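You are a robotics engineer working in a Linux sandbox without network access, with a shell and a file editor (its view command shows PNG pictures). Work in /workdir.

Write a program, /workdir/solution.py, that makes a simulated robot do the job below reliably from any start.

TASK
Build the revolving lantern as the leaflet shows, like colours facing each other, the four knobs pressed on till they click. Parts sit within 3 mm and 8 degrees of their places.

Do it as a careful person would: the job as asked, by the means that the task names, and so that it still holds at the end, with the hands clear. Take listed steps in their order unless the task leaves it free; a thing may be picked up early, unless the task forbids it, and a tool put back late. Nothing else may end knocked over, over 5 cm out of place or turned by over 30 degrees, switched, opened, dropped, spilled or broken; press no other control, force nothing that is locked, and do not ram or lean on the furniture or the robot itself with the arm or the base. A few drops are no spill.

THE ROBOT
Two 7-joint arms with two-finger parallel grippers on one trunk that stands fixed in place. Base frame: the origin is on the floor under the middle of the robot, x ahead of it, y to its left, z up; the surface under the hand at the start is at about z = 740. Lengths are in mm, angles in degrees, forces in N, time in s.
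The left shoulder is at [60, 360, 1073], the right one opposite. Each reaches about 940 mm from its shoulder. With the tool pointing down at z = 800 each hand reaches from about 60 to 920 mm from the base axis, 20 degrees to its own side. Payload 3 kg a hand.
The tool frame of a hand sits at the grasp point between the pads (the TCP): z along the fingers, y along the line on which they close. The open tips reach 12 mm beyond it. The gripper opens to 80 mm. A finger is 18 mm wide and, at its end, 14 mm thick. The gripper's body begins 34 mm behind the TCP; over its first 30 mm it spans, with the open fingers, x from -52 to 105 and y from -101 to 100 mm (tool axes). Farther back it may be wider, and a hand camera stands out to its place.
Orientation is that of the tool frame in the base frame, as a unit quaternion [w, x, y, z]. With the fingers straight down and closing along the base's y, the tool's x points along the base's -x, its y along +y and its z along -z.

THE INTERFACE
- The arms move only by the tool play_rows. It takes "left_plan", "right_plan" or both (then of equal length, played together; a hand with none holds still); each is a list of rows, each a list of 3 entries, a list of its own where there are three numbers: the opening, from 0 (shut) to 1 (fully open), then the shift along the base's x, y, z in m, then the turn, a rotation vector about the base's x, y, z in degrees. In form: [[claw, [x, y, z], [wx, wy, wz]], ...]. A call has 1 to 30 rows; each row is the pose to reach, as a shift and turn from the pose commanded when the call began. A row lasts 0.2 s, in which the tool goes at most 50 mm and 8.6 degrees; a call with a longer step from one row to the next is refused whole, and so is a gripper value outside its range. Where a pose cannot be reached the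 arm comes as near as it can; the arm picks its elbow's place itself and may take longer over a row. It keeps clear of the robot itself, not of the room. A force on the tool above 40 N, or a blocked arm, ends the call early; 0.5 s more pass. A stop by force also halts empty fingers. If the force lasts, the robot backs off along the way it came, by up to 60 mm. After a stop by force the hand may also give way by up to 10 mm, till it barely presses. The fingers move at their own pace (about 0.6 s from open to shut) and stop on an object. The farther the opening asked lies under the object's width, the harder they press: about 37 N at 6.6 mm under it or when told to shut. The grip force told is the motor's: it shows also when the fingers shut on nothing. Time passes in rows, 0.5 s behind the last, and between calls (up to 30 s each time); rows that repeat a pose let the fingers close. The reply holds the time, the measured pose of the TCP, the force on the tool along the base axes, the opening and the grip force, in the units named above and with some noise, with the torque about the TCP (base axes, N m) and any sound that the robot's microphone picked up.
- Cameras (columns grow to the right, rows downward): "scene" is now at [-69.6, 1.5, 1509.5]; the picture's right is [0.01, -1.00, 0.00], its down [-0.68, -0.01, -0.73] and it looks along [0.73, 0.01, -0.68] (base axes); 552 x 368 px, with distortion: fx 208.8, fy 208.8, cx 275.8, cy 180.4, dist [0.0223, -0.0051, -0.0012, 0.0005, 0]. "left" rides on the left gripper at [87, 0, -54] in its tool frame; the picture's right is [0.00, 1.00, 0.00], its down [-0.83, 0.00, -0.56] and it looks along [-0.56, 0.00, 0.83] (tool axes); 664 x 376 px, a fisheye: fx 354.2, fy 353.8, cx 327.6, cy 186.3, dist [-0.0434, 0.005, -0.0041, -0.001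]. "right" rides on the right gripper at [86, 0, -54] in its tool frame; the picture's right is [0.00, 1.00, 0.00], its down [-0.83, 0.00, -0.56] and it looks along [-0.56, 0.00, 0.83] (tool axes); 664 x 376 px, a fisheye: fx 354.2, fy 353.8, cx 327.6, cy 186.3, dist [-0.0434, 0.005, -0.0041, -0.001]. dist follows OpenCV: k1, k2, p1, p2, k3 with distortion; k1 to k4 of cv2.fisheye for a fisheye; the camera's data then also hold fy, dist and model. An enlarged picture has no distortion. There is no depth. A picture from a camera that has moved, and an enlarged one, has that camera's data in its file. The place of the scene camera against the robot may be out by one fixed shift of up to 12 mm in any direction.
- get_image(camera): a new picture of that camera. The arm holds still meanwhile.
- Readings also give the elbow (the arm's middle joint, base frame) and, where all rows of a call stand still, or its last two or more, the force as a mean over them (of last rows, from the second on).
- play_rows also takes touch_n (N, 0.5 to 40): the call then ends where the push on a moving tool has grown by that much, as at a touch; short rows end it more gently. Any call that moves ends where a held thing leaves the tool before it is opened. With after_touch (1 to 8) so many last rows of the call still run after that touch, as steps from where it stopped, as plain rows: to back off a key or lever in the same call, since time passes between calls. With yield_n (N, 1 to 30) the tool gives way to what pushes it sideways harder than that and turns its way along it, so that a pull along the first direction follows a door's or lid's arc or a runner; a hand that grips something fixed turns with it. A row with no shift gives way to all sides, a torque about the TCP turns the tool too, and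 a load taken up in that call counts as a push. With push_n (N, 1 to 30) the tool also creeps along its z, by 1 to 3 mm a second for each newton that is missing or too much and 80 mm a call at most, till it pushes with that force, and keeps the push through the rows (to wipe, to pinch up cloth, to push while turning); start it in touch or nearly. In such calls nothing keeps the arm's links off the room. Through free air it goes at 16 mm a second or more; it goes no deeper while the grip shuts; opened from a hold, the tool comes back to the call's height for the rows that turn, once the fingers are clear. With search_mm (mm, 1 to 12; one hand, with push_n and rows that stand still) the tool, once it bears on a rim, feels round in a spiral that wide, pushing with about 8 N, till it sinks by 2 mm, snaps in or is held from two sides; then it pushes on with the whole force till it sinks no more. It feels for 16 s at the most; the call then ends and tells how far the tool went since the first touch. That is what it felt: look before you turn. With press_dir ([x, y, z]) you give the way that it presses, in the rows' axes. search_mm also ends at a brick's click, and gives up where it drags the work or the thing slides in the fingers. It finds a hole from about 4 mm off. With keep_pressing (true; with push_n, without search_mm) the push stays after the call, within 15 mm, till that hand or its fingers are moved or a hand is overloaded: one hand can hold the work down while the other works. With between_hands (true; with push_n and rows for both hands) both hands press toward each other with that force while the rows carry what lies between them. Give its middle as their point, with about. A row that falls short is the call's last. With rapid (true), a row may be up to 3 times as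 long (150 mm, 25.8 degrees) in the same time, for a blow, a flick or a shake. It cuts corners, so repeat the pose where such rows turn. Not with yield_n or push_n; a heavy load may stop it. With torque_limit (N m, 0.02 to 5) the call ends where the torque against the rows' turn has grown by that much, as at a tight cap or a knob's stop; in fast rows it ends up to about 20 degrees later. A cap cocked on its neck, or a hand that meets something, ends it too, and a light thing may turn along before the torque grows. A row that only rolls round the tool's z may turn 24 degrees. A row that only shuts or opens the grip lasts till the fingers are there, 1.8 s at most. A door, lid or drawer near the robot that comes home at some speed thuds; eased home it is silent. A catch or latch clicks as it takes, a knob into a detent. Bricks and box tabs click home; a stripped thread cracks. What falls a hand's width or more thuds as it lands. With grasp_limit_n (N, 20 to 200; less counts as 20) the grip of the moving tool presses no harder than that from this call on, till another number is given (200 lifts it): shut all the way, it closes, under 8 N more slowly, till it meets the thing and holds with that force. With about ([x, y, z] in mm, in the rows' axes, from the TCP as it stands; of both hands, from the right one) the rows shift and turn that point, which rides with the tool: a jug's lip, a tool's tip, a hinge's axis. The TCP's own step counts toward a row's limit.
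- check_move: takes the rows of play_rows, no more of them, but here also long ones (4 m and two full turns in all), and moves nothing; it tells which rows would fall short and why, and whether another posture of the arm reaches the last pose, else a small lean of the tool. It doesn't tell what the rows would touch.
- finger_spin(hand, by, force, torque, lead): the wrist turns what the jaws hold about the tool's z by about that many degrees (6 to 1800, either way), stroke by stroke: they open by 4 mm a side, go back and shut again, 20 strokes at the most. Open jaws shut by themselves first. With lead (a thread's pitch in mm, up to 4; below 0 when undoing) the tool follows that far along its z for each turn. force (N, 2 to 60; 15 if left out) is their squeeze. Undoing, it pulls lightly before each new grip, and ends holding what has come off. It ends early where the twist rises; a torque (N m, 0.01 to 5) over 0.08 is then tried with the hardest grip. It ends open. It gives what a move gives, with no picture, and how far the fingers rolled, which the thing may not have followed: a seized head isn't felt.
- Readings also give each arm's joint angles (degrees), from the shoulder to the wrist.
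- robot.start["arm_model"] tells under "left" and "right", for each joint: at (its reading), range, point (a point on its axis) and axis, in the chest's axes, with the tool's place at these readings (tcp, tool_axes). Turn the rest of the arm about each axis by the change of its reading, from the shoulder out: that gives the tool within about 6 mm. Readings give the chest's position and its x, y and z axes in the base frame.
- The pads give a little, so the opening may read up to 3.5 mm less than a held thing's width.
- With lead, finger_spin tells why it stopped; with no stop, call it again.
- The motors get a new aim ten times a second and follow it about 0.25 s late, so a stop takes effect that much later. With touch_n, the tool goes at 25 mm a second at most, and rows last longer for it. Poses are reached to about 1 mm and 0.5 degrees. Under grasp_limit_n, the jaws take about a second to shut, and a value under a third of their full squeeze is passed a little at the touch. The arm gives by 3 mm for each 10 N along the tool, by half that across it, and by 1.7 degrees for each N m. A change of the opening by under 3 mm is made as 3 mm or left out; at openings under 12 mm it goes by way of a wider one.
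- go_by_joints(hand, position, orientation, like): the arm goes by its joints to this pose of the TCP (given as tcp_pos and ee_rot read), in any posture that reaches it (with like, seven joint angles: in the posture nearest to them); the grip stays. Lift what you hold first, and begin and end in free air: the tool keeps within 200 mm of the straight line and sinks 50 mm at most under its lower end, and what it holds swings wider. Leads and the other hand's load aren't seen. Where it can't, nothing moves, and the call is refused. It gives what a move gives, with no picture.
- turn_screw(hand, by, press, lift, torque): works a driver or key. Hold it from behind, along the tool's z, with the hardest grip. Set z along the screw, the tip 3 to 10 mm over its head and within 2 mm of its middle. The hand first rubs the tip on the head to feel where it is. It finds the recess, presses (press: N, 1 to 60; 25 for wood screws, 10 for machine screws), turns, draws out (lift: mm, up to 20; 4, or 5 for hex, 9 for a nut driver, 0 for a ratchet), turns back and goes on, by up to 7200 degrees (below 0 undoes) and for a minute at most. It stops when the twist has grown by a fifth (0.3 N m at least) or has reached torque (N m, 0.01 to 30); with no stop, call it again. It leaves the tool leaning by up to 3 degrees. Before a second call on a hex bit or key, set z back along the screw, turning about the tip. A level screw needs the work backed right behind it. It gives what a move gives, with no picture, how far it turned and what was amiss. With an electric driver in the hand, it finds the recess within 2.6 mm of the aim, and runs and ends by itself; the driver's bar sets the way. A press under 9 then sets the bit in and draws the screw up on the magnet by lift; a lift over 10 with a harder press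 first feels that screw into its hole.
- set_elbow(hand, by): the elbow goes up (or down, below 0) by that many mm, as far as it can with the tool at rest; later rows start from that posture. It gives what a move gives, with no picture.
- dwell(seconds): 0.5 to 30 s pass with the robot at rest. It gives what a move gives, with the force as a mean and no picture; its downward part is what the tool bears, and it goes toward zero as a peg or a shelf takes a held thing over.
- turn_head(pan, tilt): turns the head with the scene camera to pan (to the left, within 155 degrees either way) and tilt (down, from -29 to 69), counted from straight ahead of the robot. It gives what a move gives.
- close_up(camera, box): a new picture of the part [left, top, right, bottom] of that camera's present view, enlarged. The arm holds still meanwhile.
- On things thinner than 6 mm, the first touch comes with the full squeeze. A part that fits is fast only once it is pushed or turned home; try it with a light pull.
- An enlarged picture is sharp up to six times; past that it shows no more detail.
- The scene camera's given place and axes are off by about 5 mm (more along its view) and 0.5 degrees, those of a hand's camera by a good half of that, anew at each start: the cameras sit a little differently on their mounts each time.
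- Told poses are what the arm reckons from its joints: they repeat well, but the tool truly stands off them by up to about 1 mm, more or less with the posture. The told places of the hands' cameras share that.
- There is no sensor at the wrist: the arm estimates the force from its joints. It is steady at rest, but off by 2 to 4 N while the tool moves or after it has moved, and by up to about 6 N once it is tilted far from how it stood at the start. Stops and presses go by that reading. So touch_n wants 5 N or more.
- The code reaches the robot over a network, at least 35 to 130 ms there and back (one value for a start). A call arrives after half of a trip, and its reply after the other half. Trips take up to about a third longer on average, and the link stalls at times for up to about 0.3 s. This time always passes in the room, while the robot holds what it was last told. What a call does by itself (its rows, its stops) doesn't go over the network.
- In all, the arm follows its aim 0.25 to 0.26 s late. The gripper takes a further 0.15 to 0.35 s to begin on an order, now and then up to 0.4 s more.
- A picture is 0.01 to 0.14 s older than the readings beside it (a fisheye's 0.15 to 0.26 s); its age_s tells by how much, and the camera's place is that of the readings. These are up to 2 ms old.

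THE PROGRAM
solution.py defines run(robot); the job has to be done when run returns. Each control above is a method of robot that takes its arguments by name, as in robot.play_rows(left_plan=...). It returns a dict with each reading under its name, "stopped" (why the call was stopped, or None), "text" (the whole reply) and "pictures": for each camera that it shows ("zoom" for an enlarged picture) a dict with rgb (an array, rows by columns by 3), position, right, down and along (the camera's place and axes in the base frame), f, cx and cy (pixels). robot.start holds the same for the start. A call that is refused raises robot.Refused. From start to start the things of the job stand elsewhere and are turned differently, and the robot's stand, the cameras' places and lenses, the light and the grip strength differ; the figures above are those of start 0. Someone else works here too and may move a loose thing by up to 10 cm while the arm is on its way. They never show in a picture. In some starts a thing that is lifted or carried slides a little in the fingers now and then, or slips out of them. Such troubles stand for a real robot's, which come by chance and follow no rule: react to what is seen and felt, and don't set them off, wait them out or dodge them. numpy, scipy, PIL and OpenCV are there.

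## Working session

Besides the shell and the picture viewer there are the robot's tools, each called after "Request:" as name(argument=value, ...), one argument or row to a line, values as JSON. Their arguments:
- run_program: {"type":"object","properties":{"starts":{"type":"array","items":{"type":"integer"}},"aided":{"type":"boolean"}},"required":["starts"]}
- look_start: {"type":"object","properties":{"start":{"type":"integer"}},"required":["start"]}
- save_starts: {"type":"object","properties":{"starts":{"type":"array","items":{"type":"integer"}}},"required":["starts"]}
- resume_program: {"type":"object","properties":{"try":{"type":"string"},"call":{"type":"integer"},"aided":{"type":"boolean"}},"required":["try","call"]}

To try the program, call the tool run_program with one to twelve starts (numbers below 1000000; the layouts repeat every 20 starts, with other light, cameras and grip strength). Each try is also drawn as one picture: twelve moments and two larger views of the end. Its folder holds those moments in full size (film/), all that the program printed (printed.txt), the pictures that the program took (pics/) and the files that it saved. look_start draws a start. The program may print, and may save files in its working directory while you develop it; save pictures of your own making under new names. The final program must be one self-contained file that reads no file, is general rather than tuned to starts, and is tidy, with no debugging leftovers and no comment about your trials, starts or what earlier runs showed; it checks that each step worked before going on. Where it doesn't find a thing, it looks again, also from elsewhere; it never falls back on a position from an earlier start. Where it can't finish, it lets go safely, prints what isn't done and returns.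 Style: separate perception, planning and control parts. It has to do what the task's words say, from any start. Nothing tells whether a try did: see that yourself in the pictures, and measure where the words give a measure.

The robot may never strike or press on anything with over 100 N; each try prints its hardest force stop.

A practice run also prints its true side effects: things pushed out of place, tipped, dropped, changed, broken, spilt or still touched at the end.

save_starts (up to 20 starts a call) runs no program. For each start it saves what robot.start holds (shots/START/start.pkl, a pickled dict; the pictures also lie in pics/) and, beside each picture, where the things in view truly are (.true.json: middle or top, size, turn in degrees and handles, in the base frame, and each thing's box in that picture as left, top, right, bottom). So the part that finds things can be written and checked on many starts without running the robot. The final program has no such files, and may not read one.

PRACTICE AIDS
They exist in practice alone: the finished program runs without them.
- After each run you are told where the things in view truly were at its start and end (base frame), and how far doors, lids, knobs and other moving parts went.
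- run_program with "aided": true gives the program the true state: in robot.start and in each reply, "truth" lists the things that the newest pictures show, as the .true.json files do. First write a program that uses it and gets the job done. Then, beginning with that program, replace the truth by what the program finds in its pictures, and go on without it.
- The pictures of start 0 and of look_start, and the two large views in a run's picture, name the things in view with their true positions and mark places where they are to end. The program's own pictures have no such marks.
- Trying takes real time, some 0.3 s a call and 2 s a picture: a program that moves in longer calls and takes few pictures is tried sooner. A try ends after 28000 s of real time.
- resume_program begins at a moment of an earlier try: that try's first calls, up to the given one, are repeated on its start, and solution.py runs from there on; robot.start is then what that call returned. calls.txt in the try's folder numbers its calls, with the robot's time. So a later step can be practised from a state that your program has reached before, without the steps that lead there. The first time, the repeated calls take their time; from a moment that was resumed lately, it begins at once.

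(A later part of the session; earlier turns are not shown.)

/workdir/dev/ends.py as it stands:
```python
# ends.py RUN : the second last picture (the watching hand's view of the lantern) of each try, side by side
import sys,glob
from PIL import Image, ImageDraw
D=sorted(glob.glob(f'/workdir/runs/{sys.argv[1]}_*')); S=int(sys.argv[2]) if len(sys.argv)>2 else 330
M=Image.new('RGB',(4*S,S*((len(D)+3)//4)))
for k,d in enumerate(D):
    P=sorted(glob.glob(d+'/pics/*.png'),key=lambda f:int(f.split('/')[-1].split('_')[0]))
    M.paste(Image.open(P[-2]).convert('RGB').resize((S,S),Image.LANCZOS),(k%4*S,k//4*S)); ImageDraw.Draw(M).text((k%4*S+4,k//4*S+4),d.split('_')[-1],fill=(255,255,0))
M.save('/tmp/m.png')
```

Request:
run_program(
  starts=[81,83,84,87,90,93,95,99,100,107,110,118],
)

```text
start 81: the program ran to its end; ended at 1060 s after 590 calls; force stops 0; side effects: none; picture: runs/039_start81/film.png
truly, at the start (base frame, mm): lantern base middle [721.0, 43.0, 824.0], turned -85.0 degrees; lantern post middle [851.0, 455.0, 814.0], turned -84.0 degrees; lantern panel middle [874.0, -198.0, 808.0], turned -30.0 degrees; lantern post middle [857.0, 401.0, 814.0], turned -84.0 degrees; lantern panel middle [848.0, -243.0, 808.0], turned -30.0 degrees; lantern post middle [863.0, 347.0, 814.0], turned -84.0 degrees; lantern panel middle [826.0, -282.0, 808.0], turned -30.0 degrees; lantern post middle [869.0, 294.0, 814.0], turned -84.0 degrees; lantern panel middle [800.0, -326.0, 808.0], turned -30.0 degrees; tea light middle [631.0, 203.0, 757.0], turned -89.0 degrees; tea light middle [619.0, 293.0, 757.0], turned -83.0 degrees; lantern spindle middle [875.0, 240.0, 798.0], turned -84.0 degrees; shadow wheel middle [721.0, 248.0, 771.0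], turned -99.0 degrees; lantern top middle [644.0, -218.0, 762.0], turned -97.0 degrees; lantern knob middle [563.0, 157.0, 751.0], turned -97.0 degrees; lantern knob middle [576.0, 84.0, 751.0], turned -80.0 degrees
truly, at the end (base frame, mm): lantern base middle [695.0, 42.0, 824.0], turned -84.0 degrees; lantern post middle [636.0, -29.0, 824.0], turned -88.0 degrees; lantern panel middle [759.0, 49.0, 825.0], turned 96.0 degrees; lantern post middle [623.0, 101.0, 824.0], turned -86.0 degrees; lantern panel middle [689.0, 107.0, 825.0], turned 6.0 degrees; lantern post middle [766.0, -16.0, 824.0], turned -173.0 degrees; lantern panel middle [630.0, 37.0, 825.0], turned 96.0 degrees; lantern post middle [753.0, 113.0, 824.0], turned -175.0 degrees; lantern panel middle [702.0, -23.0, 825.0], turned 6.0 degrees; tea light middle [698.0, 6.0, 779.0], turned 157.0 degrees; tea light middle [692.0, 77.0, 779.0], turned 14.0 degrees; shadow wheel middle [695.0, 42.0, 838.0], turned -168.0 degrees; lantern top middle [695.0, 42.0, 908.0], turned -85.0 degrees; lantern knob middle [753.0, 113.0, 907.0], turned -92.0 degrees; lantern knob middle [623.0, 100.0, 907.0], turned -94.0 degrees; lantern knob middle [636.0, -29.0, 907.0], turned -59.0 degrees
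Setback: the red panel would not go in
The lantern is built; 4 clicks were heard.

start 83: the program ran to its end; ended at 1207 s after 635 calls; force stops 0; side effects: none; picture: runs/039_start83/film.png
truly, at the start (base frame, mm): lantern base middle [765.0, 55.0, 824.0], turned -81.0 degrees; lantern post middle [823.0, 474.0, 814.0], turned -88.0 degrees; lantern panel middle [889.0, -107.0, 808.0], turned -17.0 degrees; lantern post middle [825.0, 420.0, 814.0], turned -88.0 degrees; lantern panel middle [875.0, -157.0, 808.0], turned -17.0 degrees; lantern post middle [827.0, 366.0, 814.0], turned -88.0 degrees; lantern panel middle [862.0, -199.0, 808.0], turned -17.0 degrees; lantern post middle [829.0, 312.0, 814.0], turned -88.0 degrees; lantern panel middle [847.0, -249.0, 808.0], turned -17.0 degrees; tea light middle [610.0, 184.0, 757.0], turned -98.0 degrees; tea light middle [645.0, 329.0, 757.0], turned -74.0 degrees; lantern spindle middle [831.0, 258.0, 798.0], turned -88.0 degrees; shadow wheel middle [709.0, 227.0, 771.0], turned -75.0 degrees; lantern top middle [658.0, -213.0, 762.0], turned -83.0 degrees; lantern knob middle [616.0, 117.0, 751.0], turned -86.0 degrees; lantern knob middle [559.0, 83.0, 751.0], turned -113.0 degrees
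truly, at the end (base frame, mm): lantern base middle [672.0, 27.0, 824.0], turned -51.0 degrees; lantern post middle [662.0, -64.0, 824.0], turned -51.0 degrees; lantern panel middle [621.0, -14.0, 825.0], turned -51.0 degrees; lantern post middle [580.0, 38.0, 824.0], turned -141.0 degrees; lantern panel middle [632.0, 79.0, 825.0], turned 39.0 degrees; lantern post middle [763.0, 18.0, 824.0], turned -141.0 degrees; lantern panel middle [723.0, 68.0, 825.0], turned -51.0 degrees; lantern post middle [682.0, 119.0, 824.0], turned 129.0 degrees; lantern panel middle [713.0, -23.0, 825.0], turned 39.0 degrees; tea light middle [695.0, -1.0, 779.0], turned -149.0 degrees; tea light middle [650.0, 55.0, 779.0], turned 54.0 degrees; shadow wheel middle [672.0, 27.0, 838.0], turned -44.0 degrees; lantern top middle [672.0, 28.0, 908.0], turned -51.0 degrees; lantern knob middle [682.0, 119.0, 907.0], turned -77.0 degrees; lantern knob middle [580.0, 37.0, 907.0], turned -57.0 degrees; lantern knob middle [662.0, -64.0, 907.0], turned -95.0 degrees
Setback: the lantern is not where it stood
Setback: the lantern is not where it stood
Setback: the post slipped out of the left hand
The lantern is built; 4 clicks were heard.

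start 84: the program ran to its end; ended at 992 s after 545 calls; force stops 0; side effects: none; picture: runs/039_start84/film.png
truly, at the start (base frame, mm): lantern base middle [787.0, 81.0, 824.0], turned -93.0 degrees; lantern post middle [872.0, 454.0, 814.0], turned -102.0 degrees; lantern panel middle [848.0, -138.0, 808.0], turned -12.0 degrees; lantern post middle [860.0, 401.0, 814.0], turned -102.0 degrees; lantern panel middle [837.0, -189.0, 808.0], turned -12.0 degrees; lantern post middle [849.0, 348.0, 814.0], turned -102.0 degrees; lantern panel middle [828.0, -232.0, 808.0], turned -12.0 degrees; lantern post middle [837.0, 295.0, 814.0], turned -102.0 degrees; lantern panel middle [818.0, -283.0, 808.0], turned -12.0 degrees; tea light middle [596.0, 274.0, 757.0], turned -99.0 degrees; tea light middle [578.0, 361.0, 757.0], turned -89.0 degrees; lantern spindle middle [826.0, 243.0, 798.0], turned -102.0 degrees; shadow wheel middle [715.0, 292.0, 771.0], turned -77.0 degrees; lantern top middle [659.0, -161.0, 762.0], turned -100.0 degrees; lantern knob middle [661.0, 102.0, 751.0], turned -117.0 degrees; lantern knob middle [602.0, 137.0, 751.0], turned -97.0 degrees
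truly, at the end (base frame, mm): lantern base middle [711.0, 60.0, 824.0], turned -103.0 degrees; lantern post middle [633.0, 11.0, 824.0], turned -101.0 degrees; lantern panel middle [775.0, 46.0, 825.0], turned 77.0 degrees; lantern post middle [662.0, 138.0, 824.0], turned -104.0 degrees; lantern panel middle [725.0, 124.0, 825.0], turned -12.0 degrees; lantern post middle [760.0, -18.0, 824.0], turned -102.0 degrees; lantern panel middle [647.0, 75.0, 825.0], turned 77.0 degrees; lantern post middle [789.0, 110.0, 824.0], turned 77.0 degrees; lantern panel middle [696.0, -3.0, 825.0], turned -13.0 degrees; tea light middle [703.0, 26.0, 779.0], turned 159.0 degrees; tea light middle [719.0, 95.0, 779.0], turned -10.0 degrees; shadow wheel middle [711.0, 61.0, 838.0], turned -74.0 degrees; lantern top middle [712.0, 61.0, 908.0], turned -103.0 degrees; lantern knob middle [789.0, 110.0, 907.0], turned -100.0 degrees; lantern knob middle [662.0, 138.0, 907.0], turned -110.0 degrees; lantern knob middle [760.0, -17.0, 907.0], turned -21.0 degrees
The lantern is built; 4 clicks were heard.

start 87: the program ran to its end; ended at 1196 s after 615 calls; force stops 0; side effects: none; picture: runs/039_start87/film.png
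truly, at the start (base frame, mm): lantern base middle [741.0, 77.0, 824.0], turned -81.0 degrees; lantern post middle [824.0, 459.0, 814.0], turned -84.0 degrees; lantern panel middle [827.0, -159.0, 808.0], turned 4.0 degrees; lantern post middle [829.0, 405.0, 814.0], turned -84.0 degrees; lantern panel middle [831.0, -211.0, 808.0], turned 4.0 degrees; lantern post middle [834.0, 351.0, 814.0], turned -84.0 degrees; lantern panel middle [835.0, -255.0, 808.0], turned 4.0 degrees; lantern post middle [839.0, 298.0, 814.0], turned -84.0 degrees; lantern panel middle [839.0, -306.0, 808.0], turned 4.0 degrees; tea light middle [555.0, 211.0, 757.0], turned -92.0 degrees; tea light middle [631.0, 238.0, 757.0], turned -93.0 degrees; lantern spindle middle [845.0, 244.0, 798.0], turned -84.0 degrees; shadow wheel middle [718.0, 270.0, 771.0], turned -95.0 degrees; lantern top middle [664.0, -255.0, 762.0], turned -84.0 degrees; lantern knob middle [609.0, 180.0, 751.0], turned -67.0 degrees; lantern knob middle [563.0, 127.0, 751.0], turned -120.0 degrees
truly, at the end (base frame, mm): lantern base middle [701.0, 19.0, 824.0], turned -85.0 degrees; lantern post middle [642.0, -51.0, 824.0], turned -84.0 degrees; lantern panel middle [766.0, 25.0, 825.0], turned 95.0 degrees; lantern post middle [630.0, 79.0, 824.0], turned -86.0 degrees; lantern panel middle [695.0, 84.0, 825.0], turned 5.0 degrees; lantern post middle [771.0, -40.0, 824.0], turned -177.0 degrees; lantern panel middle [636.0, 15.0, 825.0], turned 95.0 degrees; lantern post middle [760.0, 89.0, 824.0], turned -178.0 degrees; lantern panel middle [706.0, -45.0, 825.0], turned 5.0 degrees; tea light middle [698.0, 55.0, 779.0], turned -2.0 degrees; tea light middle [704.0, -17.0, 779.0], turned -179.0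 degrees; lantern spindle middle [701.0, 19.0, 808.0], turned -131.0 degrees; shadow wheel middle [701.0, 19.0, 838.0], turned -165.0 degrees; lantern top middle [702.0, 20.0, 908.0], turned 95.0 degrees; lantern knob middle [760.0, 89.0, 907.0], turned -28.0 degrees; lantern knob middle [631.0, 78.0, 907.0], turned -100.0 degrees
Setback: the knob slipped out of the right hand
The lantern is built; 4 clicks were heard.

start 90: the program ran to its end; ended at 952 s after 516 calls; force stops 0; side effects: none; picture: runs/039_start90/film.png
truly, at the start (base frame, mm): lantern base middle [745.0, 20.0, 824.0], turned -96.0 degrees; lantern post middle [868.0, 400.0, 814.0], turned -86.0 degrees; lantern panel middle [827.0, -176.0, 808.0], turned -7.0 degrees; lantern post middle [871.0, 347.0, 814.0], turned -86.0 degrees; lantern panel middle [821.0, -228.0, 808.0], turned -7.0 degrees; lantern post middle [875.0, 293.0, 814.0], turned -86.0 degrees; lantern panel middle [815.0, -272.0, 808.0], turned -7.0 degrees; lantern post middle [878.0, 239.0, 814.0], turned -86.0 degrees; lantern panel middle [809.0, -323.0, 808.0], turned -7.0 degrees; tea light middle [639.0, 171.0, 757.0], turned -109.0 degrees; tea light middle [640.0, 391.0, 757.0], turned -123.0 degrees; lantern spindle middle [881.0, 185.0, 798.0], turned -86.0 degrees; shadow wheel middle [728.0, 263.0, 771.0], turned -88.0 degrees; lantern top middle [653.0, -251.0, 762.0], turned -89.0 degrees; lantern knob middle [585.0, 184.0, 751.0], turned -64.0 degrees; lantern knob middle [615.0, 63.0, 751.0], turned -114.0 degrees
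truly, at the end (base frame, mm): lantern base middle [719.0, 9.0, 824.0], turned -97.0 degrees; lantern post middle [647.0, -47.0, 824.0], turned -98.0 degrees; lantern panel middle [784.0, 1.0, 825.0], turned 83.0 degrees; lantern post middle [663.0, 81.0, 824.0], turned -97.0 degrees; lantern panel middle [728.0, 73.0, 825.0], turned -7.0 degrees; lantern post middle [775.0, -64.0, 824.0], turned -96.0 degrees; lantern panel middle [656.0, 17.0, 825.0], turned 83.0 degrees; lantern post middle [792.0, 66.0, 824.0], turned 175.0 degrees; lantern panel middle [711.0, -56.0, 825.0], turned -7.0 degrees; tea light middle [715.0, -26.0, 779.0], turned 168.0 degrees; tea light middle [723.0, 44.0, 779.0], turned -40.0 degrees; lantern spindle middle [719.0, 10.0, 808.0], turned -127.0 degrees; shadow wheel middle [719.0, 9.0, 838.0], turned -169.0 degrees; lantern top middle [720.0, 10.0, 908.0], turned 83.0 degrees; lantern knob middle [647.0, -47.0, 907.0], turned -57.0 degrees; lantern knob middle [792.0, 66.0, 907.0], turned -119.0 degrees
The lantern is built; 4 clicks were heard.

start 93: the program ran to its end; ended at 1084 s after 594 calls; force stops 0; side effects: none; picture: runs/039_start93/film.png
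truly, at the start (base frame, mm): lantern base middle [795.0, 65.0, 824.0], turned -106.0 degrees; lantern post middle [903.0, 482.0, 814.0], turned -102.0 degrees; lantern panel middle [828.0, -128.0, 808.0], turned 8.0 degrees; lantern post middle [892.0, 429.0, 814.0], turned -102.0 degrees; lantern panel middle [835.0, -179.0, 808.0], turned 8.0 degrees; lantern post middle [881.0, 376.0, 814.0], turned -102.0 degrees; lantern panel middle [841.0, -223.0, 808.0], turned 8.0 degrees; lantern post middle [870.0, 323.0, 814.0], turned -102.0 degrees; lantern panel middle [849.0, -274.0, 808.0], turned 8.0 degrees; tea light middle [575.0, 269.0, 757.0], turned -84.0 degrees; tea light middle [689.0, 398.0, 757.0], turned -92.0 degrees; lantern spindle middle [860.0, 270.0, 798.0], turned -102.0 degrees; shadow wheel middle [726.0, 294.0, 771.0], turned -75.0 degrees; lantern top middle [663.0, -186.0, 762.0], turned -92.0 degrees; lantern knob middle [640.0, 164.0, 751.0], turned -115.0 degrees; lantern knob middle [637.0, 51.0, 751.0], turned -75.0 degrees
truly, at the end (base frame, mm): lantern base middle [745.0, 34.0, 824.0], turned -107.0 degrees; lantern post middle [663.0, -9.0, 824.0], turned -110.0 degrees; lantern panel middle [683.0, 53.0, 825.0], turned -108.0 degrees; lantern post middle [702.0, 115.0, 824.0], turned -108.0 degrees; lantern panel middle [765.0, 96.0, 825.0], turned -17.0 degrees; lantern post middle [787.0, -48.0, 824.0], turned -106.0 degrees; lantern panel middle [806.0, 15.0, 825.0], turned 72.0 degrees; lantern post middle [826.0, 76.0, 824.0], turned -106.0 degrees; lantern panel middle [725.0, -29.0, 825.0], turned -17.0 degrees; tea light middle [735.0, -1.0, 779.0], turned 169.0 degrees; tea light middle [755.0, 67.0, 779.0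], turned -27.0 degrees; shadow wheel middle [745.0, 34.0, 838.0], turned -17.0 degrees; lantern top middle [745.0, 34.0, 908.0], turned -107.0 degrees; lantern knob middle [826.0, 76.0, 907.0], turned -102.0 degrees; lantern knob middle [702.0, 115.0, 907.0], turned -33.0 degrees; lantern knob middle [787.0, -48.0, 907.0], turned -89.0 degrees
Setback: the tea light is not where it stood
Setback: the tea light slipped out of the left hand
The lantern is built; 4 clicks were heard.

start 95: the program ran to its end; ended at 1132 s after 612 calls; force stops 0; side effects: none; picture: runs/039_start95/film.png
truly, at the start (base frame, mm): lantern base middle [715.0, 47.0, 824.0], turned -87.0 degrees; lantern post middle [842.0, 414.0, 814.0], turned -95.0 degrees; lantern panel middle [909.0, -175.0, 808.0], turned -32.0 degrees; lantern post middle [838.0, 360.0, 814.0], turned -95.0 degrees; lantern panel middle [882.0, -218.0, 808.0], turned -32.0 degrees; lantern post middle [833.0, 307.0, 814.0], turned -95.0 degrees; lantern panel middle [858.0, -256.0, 808.0], turned -32.0 degrees; lantern post middle [829.0, 253.0, 814.0], turned -95.0 degrees; lantern panel middle [831.0, -300.0, 808.0], turned -32.0 degrees; tea light middle [610.0, 237.0, 757.0], turned -57.0 degrees; tea light middle [644.0, 339.0, 757.0], turned -91.0 degrees; lantern spindle middle [824.0, 199.0, 798.0], turned -95.0 degrees; shadow wheel middle [732.0, 210.0, 771.0], turned -90.0 degrees; lantern top middle [652.0, -198.0, 762.0], turned -82.0 degrees; lantern knob middle [572.0, 156.0, 751.0], turned -123.0 degrees; lantern knob middle [579.0, 97.0, 751.0], turned -68.0 degrees
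truly, at the end (base frame, mm): lantern base middle [713.0, 15.0, 824.0], turned -83.0 degrees; lantern post middle [656.0, -58.0, 824.0], turned -84.0 degrees; lantern panel middle [648.0, 8.0, 825.0], turned 97.0 degrees; lantern post middle [641.0, 71.0, 824.0], turned -84.0 degrees; lantern panel middle [706.0, 78.0, 825.0], turned 6.0 degrees; lantern post middle [785.0, -43.0, 824.0], turned -174.0 degrees; lantern panel middle [777.0, 22.0, 825.0], turned 97.0 degrees; lantern post middle [770.0, 86.0, 824.0], turned 98.0 degrees; lantern panel middle [721.0, -50.0, 825.0], turned 7.0 degrees; tea light middle [718.0, -21.0, 779.0], turned -140.0 degrees; tea light middle [710.0, 50.0, 779.0], turned 6.0 degrees; lantern spindle middle [714.0, 15.0, 808.0], turned -128.0 degrees; shadow wheel middle [714.0, 15.0, 838.0], turned -159.0 degrees; lantern top middle [714.0, 14.0, 908.0], turned 97.0 degrees; lantern knob middle [656.0, -57.0, 907.0], turned -116.0 degrees; lantern knob middle [770.0, 87.0, 907.0], turned -31.0 degrees
Setback: the post slipped out of the left hand
Setback: the top slipped out of the right hand
The lantern is built; 4 clicks were heard.

start 99: the program ran to its end; ended at 1149 s after 621 calls; force stops 1, the hardest at 40 N; side effects: none; picture: runs/039_start99/film.png
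truly, at the start (base frame, mm): lantern base middle [751.0, 20.0, 824.0], turned -58.0 degrees; lantern post middle [849.0, 478.0, 814.0], turned -91.0 degrees; lantern panel middle [818.0, -163.0, 808.0], turned 3.0 degrees; lantern post middle [848.0, 424.0, 814.0], turned -91.0 degrees; lantern panel middle [821.0, -215.0, 808.0], turned 3.0 degrees; lantern post middle [846.0, 370.0, 814.0], turned -91.0 degrees; lantern panel middle [823.0, -259.0, 808.0], turned 3.0 degrees; lantern post middle [845.0, 316.0, 814.0], turned -91.0 degrees; lantern panel middle [826.0, -311.0, 808.0], turned 3.0 degrees; tea light middle [568.0, 159.0, 757.0], turned -109.0 degrees; tea light middle [573.0, 348.0, 757.0], turned -56.0 degrees; lantern spindle middle [844.0, 262.0, 798.0], turned -91.0 degrees; shadow wheel middle [760.0, 298.0, 771.0], turned -90.0 degrees; lantern top middle [648.0, -207.0, 762.0], turned -85.0 degrees; lantern knob middle [627.0, 194.0, 751.0], turned -114.0 degrees; lantern knob middle [685.0, 172.0, 751.0], turned -116.0 degrees
truly, at the end (base frame, mm): lantern base middle [649.0, 19.0, 824.0], turned -37.0 degrees; lantern post middle [663.0, -72.0, 824.0], turned -36.0 degrees; lantern panel middle [689.0, 70.0, 825.0], turned -37.0 degrees; lantern post middle [559.0, 5.0, 824.0], turned -126.0 degrees; lantern panel middle [598.0, 58.0, 825.0], turned 53.0 degrees; lantern post middle [740.0, 32.0, 824.0], turned -35.0 degrees; lantern panel middle [610.0, -34.0, 825.0], turned -37.0 degrees; lantern post middle [636.0, 110.0, 824.0], turned -125.0 degrees; lantern panel middle [702.0, -20.0, 825.0], turned 53.0 degrees; tea light middle [621.0, 40.0, 779.0], turned 42.0 degrees; tea light middle [678.0, -2.0, 779.0], turned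 -93.0 degrees; lantern spindle middle [649.0, 19.0, 808.0], turned -82.0 degrees; shadow wheel middle [649.0, 20.0, 838.0], turned -53.0 degrees; lantern top middle [650.0, 19.0, 908.0], turned -37.0 degrees; lantern knob middle [636.0, 110.0, 907.0], turned -136.0 degrees; lantern knob middle [740.0, 32.0, 907.0], turned -121.0 degrees
Setback: the lantern is not where it stood
Setback: the left hand met something on its way down
Setback: the left hand met something on its way down
The lantern is built; 4 clicks were heard.

start 100: the program ran to its end; ended at 989 s after 538 calls; force stops 0; side effects: none; picture: runs/039_start100/film.png
truly, at the start (base frame, mm): lantern base middle [743.0, 8.0, 824.0], turned -90.0 degrees; lantern post middle [916.0, 427.0, 814.0], turned -112.0 degrees; lantern panel middle [869.0, -161.0, 808.0], turned -20.0 degrees; lantern post middle [896.0, 377.0, 814.0], turned -112.0 degrees; lantern panel middle [852.0, -209.0, 808.0], turned -20.0 degrees; lantern post middle [876.0, 327.0, 814.0], turned -112.0 degrees; lantern panel middle [837.0, -251.0, 808.0], turned -20.0 degrees; lantern post middle [856.0, 277.0, 814.0], turned -112.0 degrees; lantern panel middle [819.0, -300.0, 808.0], turned -20.0 degrees; tea light middle [636.0, 271.0, 757.0], turned -93.0 degrees; tea light middle [686.0, 369.0, 757.0], turned -106.0 degrees; lantern spindle middle [836.0, 227.0, 798.0], turned -112.0 degrees; shadow wheel middle [721.0, 254.0, 771.0], turned -94.0 degrees; lantern top middle [649.0, -246.0, 762.0], turned -106.0 degrees; lantern knob middle [554.0, 84.0, 751.0], turned -127.0 degrees; lantern knob middle [624.0, 14.0, 751.0], turned -101.0 degrees
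truly, at the end (base frame, mm): lantern base middle [715.0, 9.0, 824.0], turned -91.0 degrees; lantern post middle [649.0, -55.0, 824.0], turned -92.0 degrees; lantern panel middle [781.0, 7.0, 825.0], turned 89.0 degrees; lantern post middle [652.0, 75.0, 824.0], turned -91.0 degrees; lantern panel middle [717.0, 73.0, 825.0], turned -1.0 degrees; lantern post middle [779.0, -58.0, 824.0], turned -180.0 degrees; lantern panel middle [651.0, 10.0, 825.0], turned 89.0 degrees; lantern post middle [782.0, 72.0, 824.0], turned 90.0 degrees; lantern panel middle [715.0, -57.0, 825.0], turned -1.0 degrees; tea light middle [715.0, -26.0, 779.0], turned 176.0 degrees; tea light middle [717.0, 44.0, 779.0], turned -16.0 degrees; lantern spindle middle [715.0, 9.0, 808.0], turned -136.0 degrees; shadow wheel middle [715.0, 10.0, 838.0], turned -20.0 degrees; lantern top middle [716.0, 9.0, 908.0], turned -91.0 degrees; lantern knob middle [652.0, 75.0, 907.0], turned -145.0 degrees; lantern knob middle [649.0, -55.0, 907.0], turned -87.0 degrees
The lantern is built; 4 clicks were heard.

start 107: the program ran to its end; ended at 935 s after 510 calls; force stops 0; side effects: none; picture: runs/039_start107/film.png
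truly, at the start (base frame, mm): lantern base middle [741.0, 77.0, 824.0], turned -81.0 degrees; lantern post middle [824.0, 459.0, 814.0], turned -84.0 degrees; lantern panel middle [827.0, -159.0, 808.0], turned 4.0 degrees; lantern post middle [829.0, 405.0, 814.0], turned -84.0 degrees; lantern panel middle [831.0, -211.0, 808.0], turned 4.0 degrees; lantern post middle [834.0, 351.0, 814.0], turned -84.0 degrees; lantern panel middle [835.0, -255.0, 808.0], turned 4.0 degrees; lantern post middle [839.0, 298.0, 814.0], turned -84.0 degrees; lantern panel middle [839.0, -306.0, 808.0], turned 4.0 degrees; tea light middle [555.0, 211.0, 757.0], turned -92.0 degrees; tea light middle [631.0, 238.0, 757.0], turned -93.0 degrees; lantern spindle middle [845.0, 244.0, 798.0], turned -84.0 degrees; shadow wheel middle [718.0, 270.0, 771.0], turned -95.0 degrees; lantern top middle [664.0, -255.0, 762.0], turned -84.0 degrees; lantern knob middle [609.0, 180.0, 751.0], turned -67.0 degrees; lantern knob middle [563.0, 127.0, 751.0], turned -120.0 degrees
truly, at the end (base frame, mm): lantern base middle [700.0, 17.0, 824.0], turned -91.0 degrees; lantern post middle [634.0, -47.0, 824.0], turned -90.0 degrees; lantern panel middle [765.0, 17.0, 825.0], turned 90.0 degrees; lantern post middle [635.0, 83.0, 824.0], turned -3.0 degrees; lantern panel middle [701.0, 82.0, 825.0], turned -1.0 degrees; lantern post middle [764.0, -49.0, 824.0], turned -92.0 degrees; lantern panel middle [634.0, 19.0, 825.0], turned 90.0 degrees; lantern post middle [765.0, 81.0, 824.0], turned -179.0 degrees; lantern panel middle [699.0, -48.0, 825.0], turned -1.0 degrees; tea light middle [699.0, 53.0, 779.0], turned -3.0 degrees; tea light middle [699.0, -18.0, 779.0], turned 176.0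 degrees; lantern spindle middle [700.0, 17.0, 808.0], turned -136.0 degrees; shadow wheel middle [700.0, 17.0, 838.0], turned -20.0 degrees; lantern top middle [700.0, 17.0, 908.0], turned 89.0 degrees; lantern knob middle [765.0, 82.0, 907.0], turned -36.0 degrees; lantern knob middle [635.0, 83.0, 907.0], turned -120.0 degrees
Setback: the knob is not where it stood
The lantern is built; 4 clicks were heard.

start 110: the program ran to its end; ended at 922 s after 521 calls; force stops 0; side effects: none; picture: runs/039_start110/film.png
truly, at the start (base frame, mm): lantern base middle [745.0, 20.0, 824.0], turned -96.0 degrees; lantern post middle [868.0, 400.0, 814.0], turned -86.0 degrees; lantern panel middle [827.0, -176.0, 808.0], turned -7.0 degrees; lantern post middle [871.0, 347.0, 814.0], turned -86.0 degrees; lantern panel middle [821.0, -228.0, 808.0], turned -7.0 degrees; lantern post middle [875.0, 293.0, 814.0], turned -86.0 degrees; lantern panel middle [815.0, -272.0, 808.0], turned -7.0 degrees; lantern post middle [878.0, 239.0, 814.0], turned -86.0 degrees; lantern panel middle [809.0, -323.0, 808.0], turned -7.0 degrees; tea light middle [639.0, 171.0, 757.0], turned -109.0 degrees; tea light middle [640.0, 391.0, 757.0], turned -123.0 degrees; lantern spindle middle [881.0, 185.0, 798.0], turned -86.0 degrees; shadow wheel middle [728.0, 263.0, 771.0], turned -88.0 degrees; lantern top middle [653.0, -251.0, 762.0], turned -89.0 degrees; lantern knob middle [585.0, 184.0, 751.0], turned -64.0 degrees; lantern knob middle [615.0, 63.0, 751.0], turned -114.0 degrees
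truly, at the end (base frame, mm): lantern base middle [718.0, 10.0, 824.0], turned -99.0 degrees; lantern post middle [643.0, -44.0, 824.0], turned -99.0 degrees; lantern panel middle [782.0, 0.0, 825.0], turned 81.0 degrees; lantern post middle [663.0, 84.0, 824.0], turned -101.0 degrees; lantern panel middle [728.0, 74.0, 825.0], turned -9.0 degrees; lantern post middle [772.0, -64.0, 824.0], turned -98.0 degrees; lantern panel middle [654.0, 21.0, 825.0], turned 81.0 degrees; lantern post middle [792.0, 65.0, 824.0], turned 173.0 degrees; lantern panel middle [709.0, -54.0, 825.0], turned -9.0 degrees; tea light middle [713.0, -25.0, 779.0], turned 166.0 degrees; tea light middle [723.0, 45.0, 779.0], turned -42.0 degrees; lantern spindle middle [718.0, 10.0, 808.0], turned -129.0 degrees; shadow wheel middle [718.0, 10.0, 838.0], turned -22.0 degrees; lantern top middle [718.0, 10.0, 908.0], turned 81.0 degrees; lantern knob middle [643.0, -44.0, 907.0], turned -58.0 degrees; lantern knob middle [792.0, 64.0, 907.0], turned -121.0 degrees
The lantern is built; 4 clicks were heard.

start 118: the program ran to its end; ended at 3017 s after 1250 calls; force stops 0; side effects: moon knob4 on the floor; picture: runs/039_start118/film.png
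truly, at the start (base frame, mm): lantern base middle [789.0, 60.0, 824.0], turned -71.0 degrees; lantern post middle [855.0, 467.0, 814.0], turned -96.0 degrees; lantern panel middle [904.0, -162.0, 808.0], turned -27.0 degrees; lantern post middle [849.0, 414.0, 814.0], turned -96.0 degrees; lantern panel middle [881.0, -208.0, 808.0], turned -27.0 degrees; lantern post middle [843.0, 360.0, 814.0], turned -96.0 degrees; lantern panel middle [861.0, -248.0, 808.0], turned -27.0 degrees; lantern post middle [838.0, 306.0, 814.0], turned -96.0 degrees; lantern panel middle [838.0, -294.0, 808.0], turned -27.0 degrees; tea light middle [610.0, 266.0, 757.0], turned -104.0 degrees; tea light middle [592.0, 330.0, 757.0], turned -112.0 degrees; lantern spindle middle [832.0, 252.0, 798.0], turned -96.0 degrees; shadow wheel middle [715.0, 294.0, 771.0], turned -58.0 degrees; lantern top middle [689.0, -202.0, 762.0], turned -90.0 degrees; lantern knob middle [575.0, 197.0, 751.0], turned -104.0 degrees; lantern knob middle [594.0, 98.0, 751.0], turned -90.0 degrees
truly, at the end (base frame, mm): lantern base middle [789.0, 60.0, 824.0], turned -71.0 degrees; lantern post middle [855.0, 467.0, 814.0], turned -96.0 degrees; lantern panel middle [904.0, -162.0, 808.0], turned -27.0 degrees; lantern post middle [849.0, 414.0, 814.0], turned -96.0 degrees; lantern panel middle [881.0, -208.0, 808.0], turned -27.0 degrees; lantern post middle [843.0, 360.0, 814.0], turned -96.0 degrees; lantern panel middle [861.0, -248.0, 808.0], turned -27.0 degrees; lantern post middle [838.0, 306.0, 814.0], turned -96.0 degrees; lantern panel middle [838.0, -294.0, 808.0], turned -27.0 degrees; tea light middle [610.0, 266.0, 757.0], turned -104.0 degrees; tea light middle [592.0, 330.0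, 757.0], turned -112.0 degrees; lantern spindle middle [832.0, 252.0, 798.0], turned -96.0 degrees; shadow wheel middle [715.0, 294.0, 771.0], turned -58.0 degrees; lantern top middle [689.0, -202.0, 762.0], turned -90.0 degrees; lantern knob middle [575.0, 197.0, 751.0], turned -104.0 degrees; lantern knob middle [593.0, 96.0, 751.0], turned -88.0 degrees
Setback: the knob slipped out of the left hand
Setback: the knob is not to be found
Setback: the knob is not to be found
Setback: the knob is not to be found
Setback: the knob is not to be found
Setback: the knob is not to be found
Setback: the knob is not to be found
Setback: the knob is not to be found
Setback: the knob is not to be found
Setback: the knob is not to be found
Setback: the knob is not to be found
Setback: the knob is not to be found
Setback: the knob is not to be found
Setback: the knob is not to be found
Not done: put in a tea light; put in a tea light; put in a spindle; put in a shadow wheel; put in a post; put in a post; put in a post; put in a post; put in a red panel; put in a red panel; put in a yellow panel; put in a yellow panel; put in a top; put in a knob; put in a knob; put in a knob; put in a knob
```

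```bash
cd /workdir && cp solution.py keep/final_039.py && rm -rf keep/src_039 && cp -r src keep/src_039
python3 dev/ends.py 039; ls runs/039_start118 | head; head -60 runs/039_start118/calls.txt | cut -c1-200
```

```text
calls.txt
film
film.png
pics
printed.txt
solution.py
1 1.1 s turn_head
2 1.2 s get_image
3 3.2 s play_rows
4 5.7 s play_rows
5 5.8 s close_up
6 5.8 s close_up
7 17.6 s play_rows
8 17.6 s close_up
9 23.1 s play_rows
10 23.1 s close_up
11 26.2 s play_rows
12 26.2 s close_up
13 29.6 s play_rows
14 29.6 s close_up
15 31.8 s play_rows
16 36.1 s play_rows
17 36.2 s close_up
18 41.1 s play_rows
19 41.2 s close_up
20 44.4 s play_rows
21 44.4 s close_up
22 47.8 s play_rows
23 47.8 s close_up
24 50.0 s play_rows
25 50.1 s close_up
26 50.1 s close_up
27 50.8 s close_up
28 50.9 s close_up
29 54.7 s play_rows
30 58.0 s play_rows
31 58.0 s close_up
32 58.0 s close_up
33 64.4 s play_rows
34 64.5 s close_up
35 70.9 s play_rows
36 75.2 s play_rows
37 76.3 s set_elbow
38 76.4 s close_up
39 77.8 s play_rows
40 83.6 s play_rows
41 83.7 s close_up
42 85.1 s play_rows
43 87.2 s play_rows
44 88.5 s play_rows
45 89.9 s play_rows
46 93.7 s play_rows
47 95.3 s play_rows
48 97.1 s play_rows
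49 100.5 s play_rows
50 103.9 s play_rows
51 104.0 s close_up
52 104.0 s close_up
53 110.2 s play_rows
54 110.2 s close_up
55 113.6 s play_rows
56 113.6 s close_up
57 117.0 s play_rows
58 117.0 s close_up
59 127.0 s play_rows
60 128.6 s play_rows
```

View /tmp/m.png

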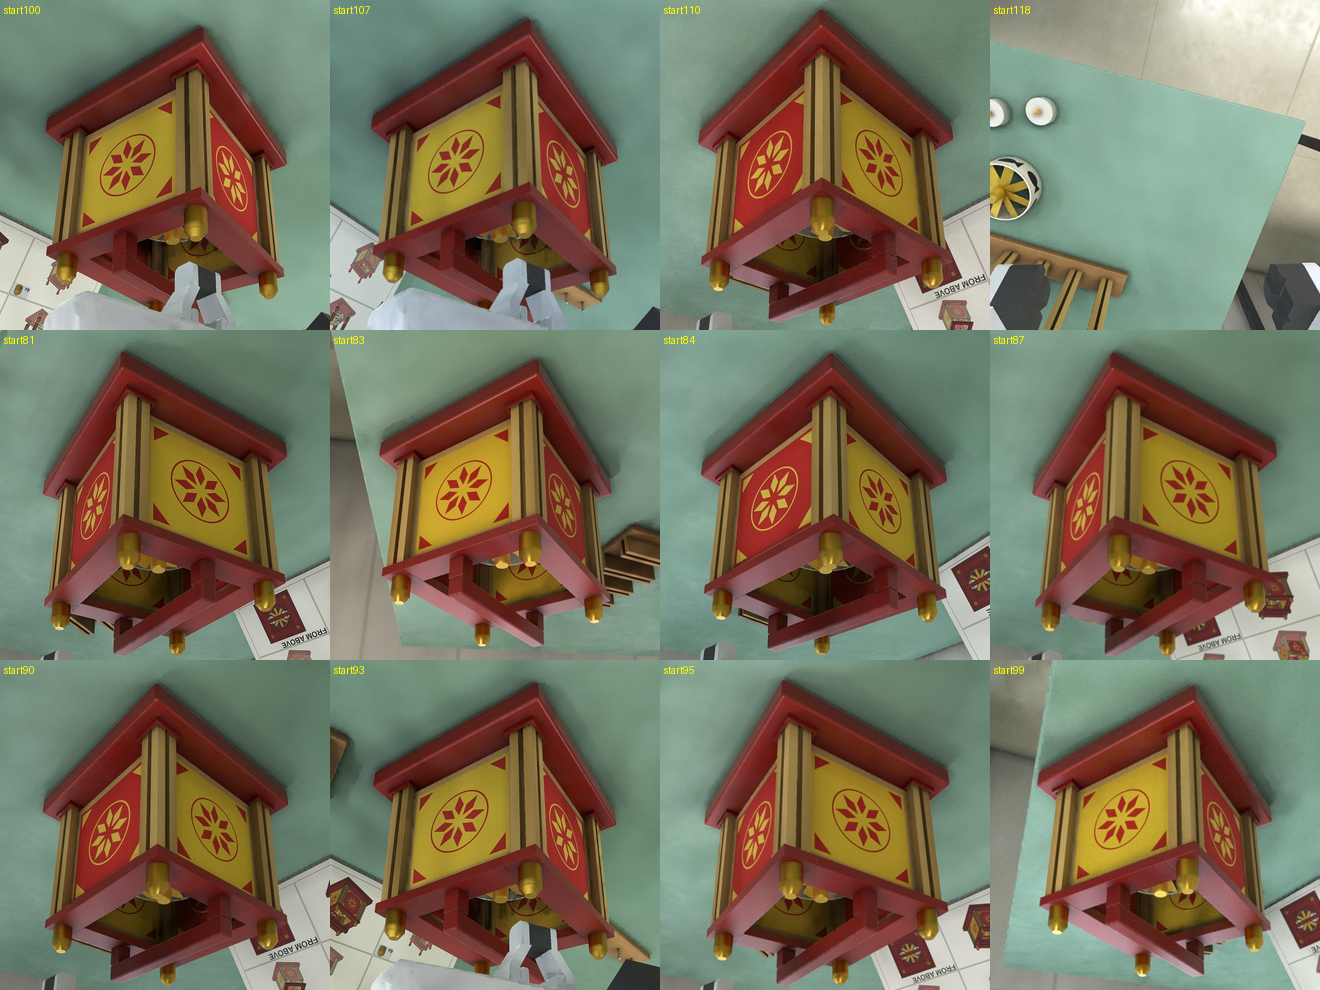

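```bash
cd /workdir && ls runs/039_start118/pics | head -60 | tr '\n' ' '; sed -n 29,56p runs/039_start118/calls.txt | tr '\n' ';'; cat src/g_control.py
```

```text
000_left.json 000_left.png 000_right.json 000_right.png 000_scene.json 000_scene.png 002_scene.json 002_scene.png 005_zoom.json 005_zoom.png 006_zoom.json 006_zoom.png 009_zoom.json 009_zoom.png 012_zoom.json 012_zoom.png 014_zoom.json 014_zoom.png 017_zoom.json 017_zoom.png 021_zoom.json 021_zoom.png 023_zoom.json 023_zoom.png 026_zoom.json 026_zoom.png 029_zoom.json 029_zoom.png 031_zoom.json 031_zoom.png 032_zoom.json 032_zoom.png 033_zoom.json 033_zoom.png 034_zoom.json 034_zoom.png 038_zoom.json 038_zoom.png 039_zoom.json 039_zoom.png 042_zoom.json 042_zoom.png 048_zoom.json 048_zoom.png 052_zoom.json 052_zoom.png 065_zoom.json 065_zoom.png 066_zoom.json 066_zoom.png 069_zoom.json 069_zoom.png 071_zoom.json 071_zoom.png 074_zoom.json 074_zoom.png 078_zoom.json 078_zoom.png 080_zoom.json 080_zoom.png 29 54.7 s play_rows;30 58.0 s play_rows;31 58.0 s close_up;32 58.0 s close_up;33 64.4 s play_rows;34 64.5 s close_up;35 70.9 s play_rows;36 75.2 s play_rows;37 76.3 s set_elbow;38 76.4 s close_up;39 77.8 s play_rows;40 83.6 s play_rows;41 83.7 s close_up;42 85.1 s play_rows;43 87.2 s play_rows;44 88.5 s play_rows;45 89.9 s play_rows;46 93.7 s play_rows;47 95.3 s play_rows;48 97.1 s play_rows;49 100.5 s play_rows;50 103.9 s play_rows;51 104.0 s close_up;52 104.0 s close_up;53 110.2 s play_rows;54 110.2 s close_up;55 113.6 s play_rows;56 113.6 s close_up;

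# =============================================================================
# Control: one arm's moves
# =============================================================================

class Setback(Exception):
    """A step did not work; it may be tried again."""


def paced(path, step=36.0, swing=7.0):
    """Row poses along a path, starting and ending gently."""
    costs = [max(distance(a, b) / step, angle_between(a, b) / swing, 1e-6) for a, b in zip(path, path[1:])]
    marks = np.r_[0, np.cumsum(costs)]
    count = int(np.ceil(marks[-1] + 1))
    speeds = np.ones(count)
    speeds[[0, -1]] = 0.5
    places = np.interp(np.cumsum(speeds) / speeds.sum() * marks[-1], marks, np.arange(len(path)))
    pairs = [(min(int(place), len(path) - 2), place) for place in places]
    return [blend(path[k], path[k + 1], place - k) for k, place in pairs]


class Arm:
    """`tool` is the hand's measured pose; `aim` follows the commanded one, from which the rows are counted."""

    def __init__(self, robot, side):
        self.robot, self.side = robot, side
        self.model = ArmModel(robot.start, side)
        self.camera = HandCamera(robot, side)
        self.claw, self.clicks = 1.0, 0
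        self.part, self.hold = None, None     # what it carries, and that part's pose in the tool frame
        self.opening = 80.0                   # how wide the fingers stood before they last shut
        self._note(robot.start)
        self.aim = self.tool

    def _note(self, reply):
        self.tool = told_tool(reply, self.side)
        self.width = reply[self.side + "_grip_width"]
        self.joints = np.array(reply[self.side + "_joint angles"], float)
        self.clicks += any(line.startswith("heard") and ("snap" in line or "click" in line)
                           for line in reply["text"].splitlines())

    def _follow(self, last, stopped):
        way = (last - self.aim)[:3, 3]
        share = (self.tool - self.aim)[:3, 3] @ way / max(way @ way, 1e-6) if stopped else 1.0
        aimed = blend(self.aim, last, share)
        agrees = distance(aimed, self.tool) < 2 and angle_between(aimed, self.tool) < 1
        self.aim = blend(aimed, self.tool, 0.3) if agrees else self.tool

    def _batch(self, poses):
        return list(itertools.takewhile(lambda at: angle_between(self.aim, at) < 100, poses[:30]))

    def play(self, poses, **options):
        """Runs one row for each pose; gives the reason why it stopped early, or None."""
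        while poses:
            batch = self._batch(poses)
            rows = [[self.claw, ((at - self.aim)[:3, 3] / 1000).tolist(), turn_between(self.aim, at).tolist()]
                    for at in batch]
            reply = self.robot.play_rows(**{self.side + "_plan": rows}, **options)
            stopped, poses = reply["stopped"], poses[len(batch):]
            self._note(reply)
            if poses and not stopped:
                self.aim = batch[-1]
            else:
                self._follow(batch[-1], stopped)
            if self.part and ("left the tool" in (stopped or "") or self.width < 0.4 * self.part.kind.width):
                part = self.drop_load()
                part.astray = True
                raise Setback(f"the {part.kind.name} slipped out of the {self.side} hand")
            if stopped:
                return stopped
        return None

    def take_load(self, part, hold):
        self.part, self.hold, part.held = part, hold, True

    def drop_load(self):
        """Notes that the part is no longer in the hand, and gives it."""
        part, self.part = self.part, None
        part.at, part.held, part.rack = self.tool @ self.hold, False, None
        return part

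    def skin(self):
        """Points on the hand and its load, in the tool frame; the load may hang lower than believed."""
        carried = [moved(self.hold, mesh_skin(self.part.kind.mesh)) - drop * self.tool[2, :3]
                   for drop in (0, SLIDE_ALLOWANCE) if self.part]
        return np.concatenate([HAND_SKIN, finger_skin(max(self.width, 80 * self.claw)), *carried])

    def aloft(self, relief, tool):
        """The pose straight above `tool` where the hand and its load are at the cruising level."""
        points = moved(tool, self.skin())
        return raised(tool, max(relief.climb(points), relief.lift(points, 6.0), 0))

    def withdraw(self, relief):
        """Lets go of what it does not carry and rises straight out from among the things."""
        if not self.part and self.claw == 0 and self.width > 1:
            self.open(self.opening)
        if distance(self.aloft(relief, self.aim), self.aim) > 5:
            self.glide(self.aloft(relief, self.aim))

    def travel(self, relief, target, rest=2):
        """Goes over everything on the table to a pose in free air."""
        for _ in range(3):
            rows = paced(plan_route(self.model, relief, self.aim, target, self.skin())) + [target] * rest
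            while rows and not self.wrist_flipped():
                leg = self._batch(rows)
                stopped, rows = self.play(leg), rows[len(leg):]
                if stopped:
                    raise Setback(f"the {self.side} hand did not get through: {stopped}")
                self.raise_elbow()
            if not self.wrist_flipped():
                break
            self.unflip_wrist(relief, target)
        if distance(self.tool, target) > 8:
            raise Setback(f"the {self.side} hand did not get through: out of reach")

    def wrist_flipped(self):
        """Whether the wrist has folded over backward, where it has little room to move."""
        if self.joints[5] > -12:
            return False
        (wanted,), _ = self.model.solve([self.aim])
        return abs(self.joints[4] - wanted[4]) > 90 and wanted[5] > self.joints[5]

    def unflip_wrist(self, relief, target):
        ends = [raised(at, height) for at in (target, self.aim) for height in (0, 60, 120, 180)]
        for end, posture in plan_swings(self.model, relief, self.joints, ends, self.skin()):
            with contextlib.suppress(self.robot.Refused):
                return self.swing_to(end, posture)
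        raise Setback(f"the {self.side} wrist is stuck")

    def raise_elbow(self):
        """Brings the elbow back up where it has wandered to the side, with the tool at rest."""
        (wanted,), spare = self.model.solve([self.aim])
        if spare > 0 and abs(self.joints[2] - wanted[2]) > 25:
            self._note(self.robot.set_elbow(hand=self.side, by=300))
            if abs(self.joints[2] - wanted[2]) > 25 and self.model.detour(self.joints, wanted) < 6:
                self.swing_to(self.aim, wanted)

    def swing_to(self, target, posture):
        x, y, z, w = Rotation.from_matrix(target[:3, :3]).as_quat()
        self._note(self.robot.go_by_joints(hand=self.side, position=target[:3, 3].tolist(), orientation=[w, x, y, z],
                                           like=posture.tolist()))
        self._follow(target, None)

    def glide(self, target, step=20.0, rest=1):
        return self.play(paced([self.aim, target], step) + [target] * rest)

    def rise(self, height, step=20.0):
        return self.glide(raised(self.aim, height), step, rest=2)

    def lower(self, depth, careful=(), touch=7.0):
        """Goes straight down, slowly within the `careful` ranges of depth, and stops at a touch."""
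        depths = [0.0]
        while depths[-1] < depth:
            ahead = min([start for start, end in careful if end > depths[-1]], default=depth) - depths[-1]
            depths.append(min(depths[-1] + np.clip(ahead, 1.5, 20), depth))
        return self.play([raised(self.aim, -down) for down in depths[1:]], touch_n=touch)

    def descend(self, target):
        """Goes over a pose and feels its way down to it."""
        stopped = self.glide(raised(target, self.aim[2, 3] - target[2, 3])) or self.lower((self.aim - target)[2, 3])
        if distance(self.tool, target) > (2.5 if stopped else 4):
            self.rise(20)
            raise Setback(f"the {self.side} hand met something on its way down")

    def sink(self, level, until, enough, careful):
        """Goes down to `until` mm above a level, slowly within the `careful` ranges of height; gives the height left.

        After a touch it goes on as long as that gains ground and it is not yet as low as `enough`.
        """
        height = self.tool[2, 3] - level
        while True:
            stopped = self.lower(height - until, [(height - top, height - bottom) for top, bottom in careful])
            before, height = height, self.tool[2, 3] - level
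            if not stopped or height < enough or before - height < 1:
                return height

    def press(self, force):
        self.play([self.aim] * 10, push_n=force, press_dir=[0, 0, -1])

    def wipe(self, shift, force=6.0):
        """Moves along while bearing down."""
        self.play(paced([self.aim, shifted(self.aim, shift)], step=6), push_n=force, press_dir=[0, 0, -1])

    def open(self, width):
        self.claw = min(width / 80, 1.0)
        self.play([self.aim])

    def shut(self, squeeze=200.0):
        self.opening, self.claw = 80 * self.claw, 0.0
        self.play([self.aim] * 2, grasp_limit_n=squeeze)

    def feels(self, widths):
        return widths[0] < self.width < widths[1]

    def blinds(self, own):
        """The hand and its load as they hide things from its own camera, or from another."""
        load = [(self.part.kind.mesh, self.tool @ self.hold)] if self.part else []
        return [(finger_mesh(self.width), self.tool)] + ([] if own else [(HAND, self.tool)]) + load
```

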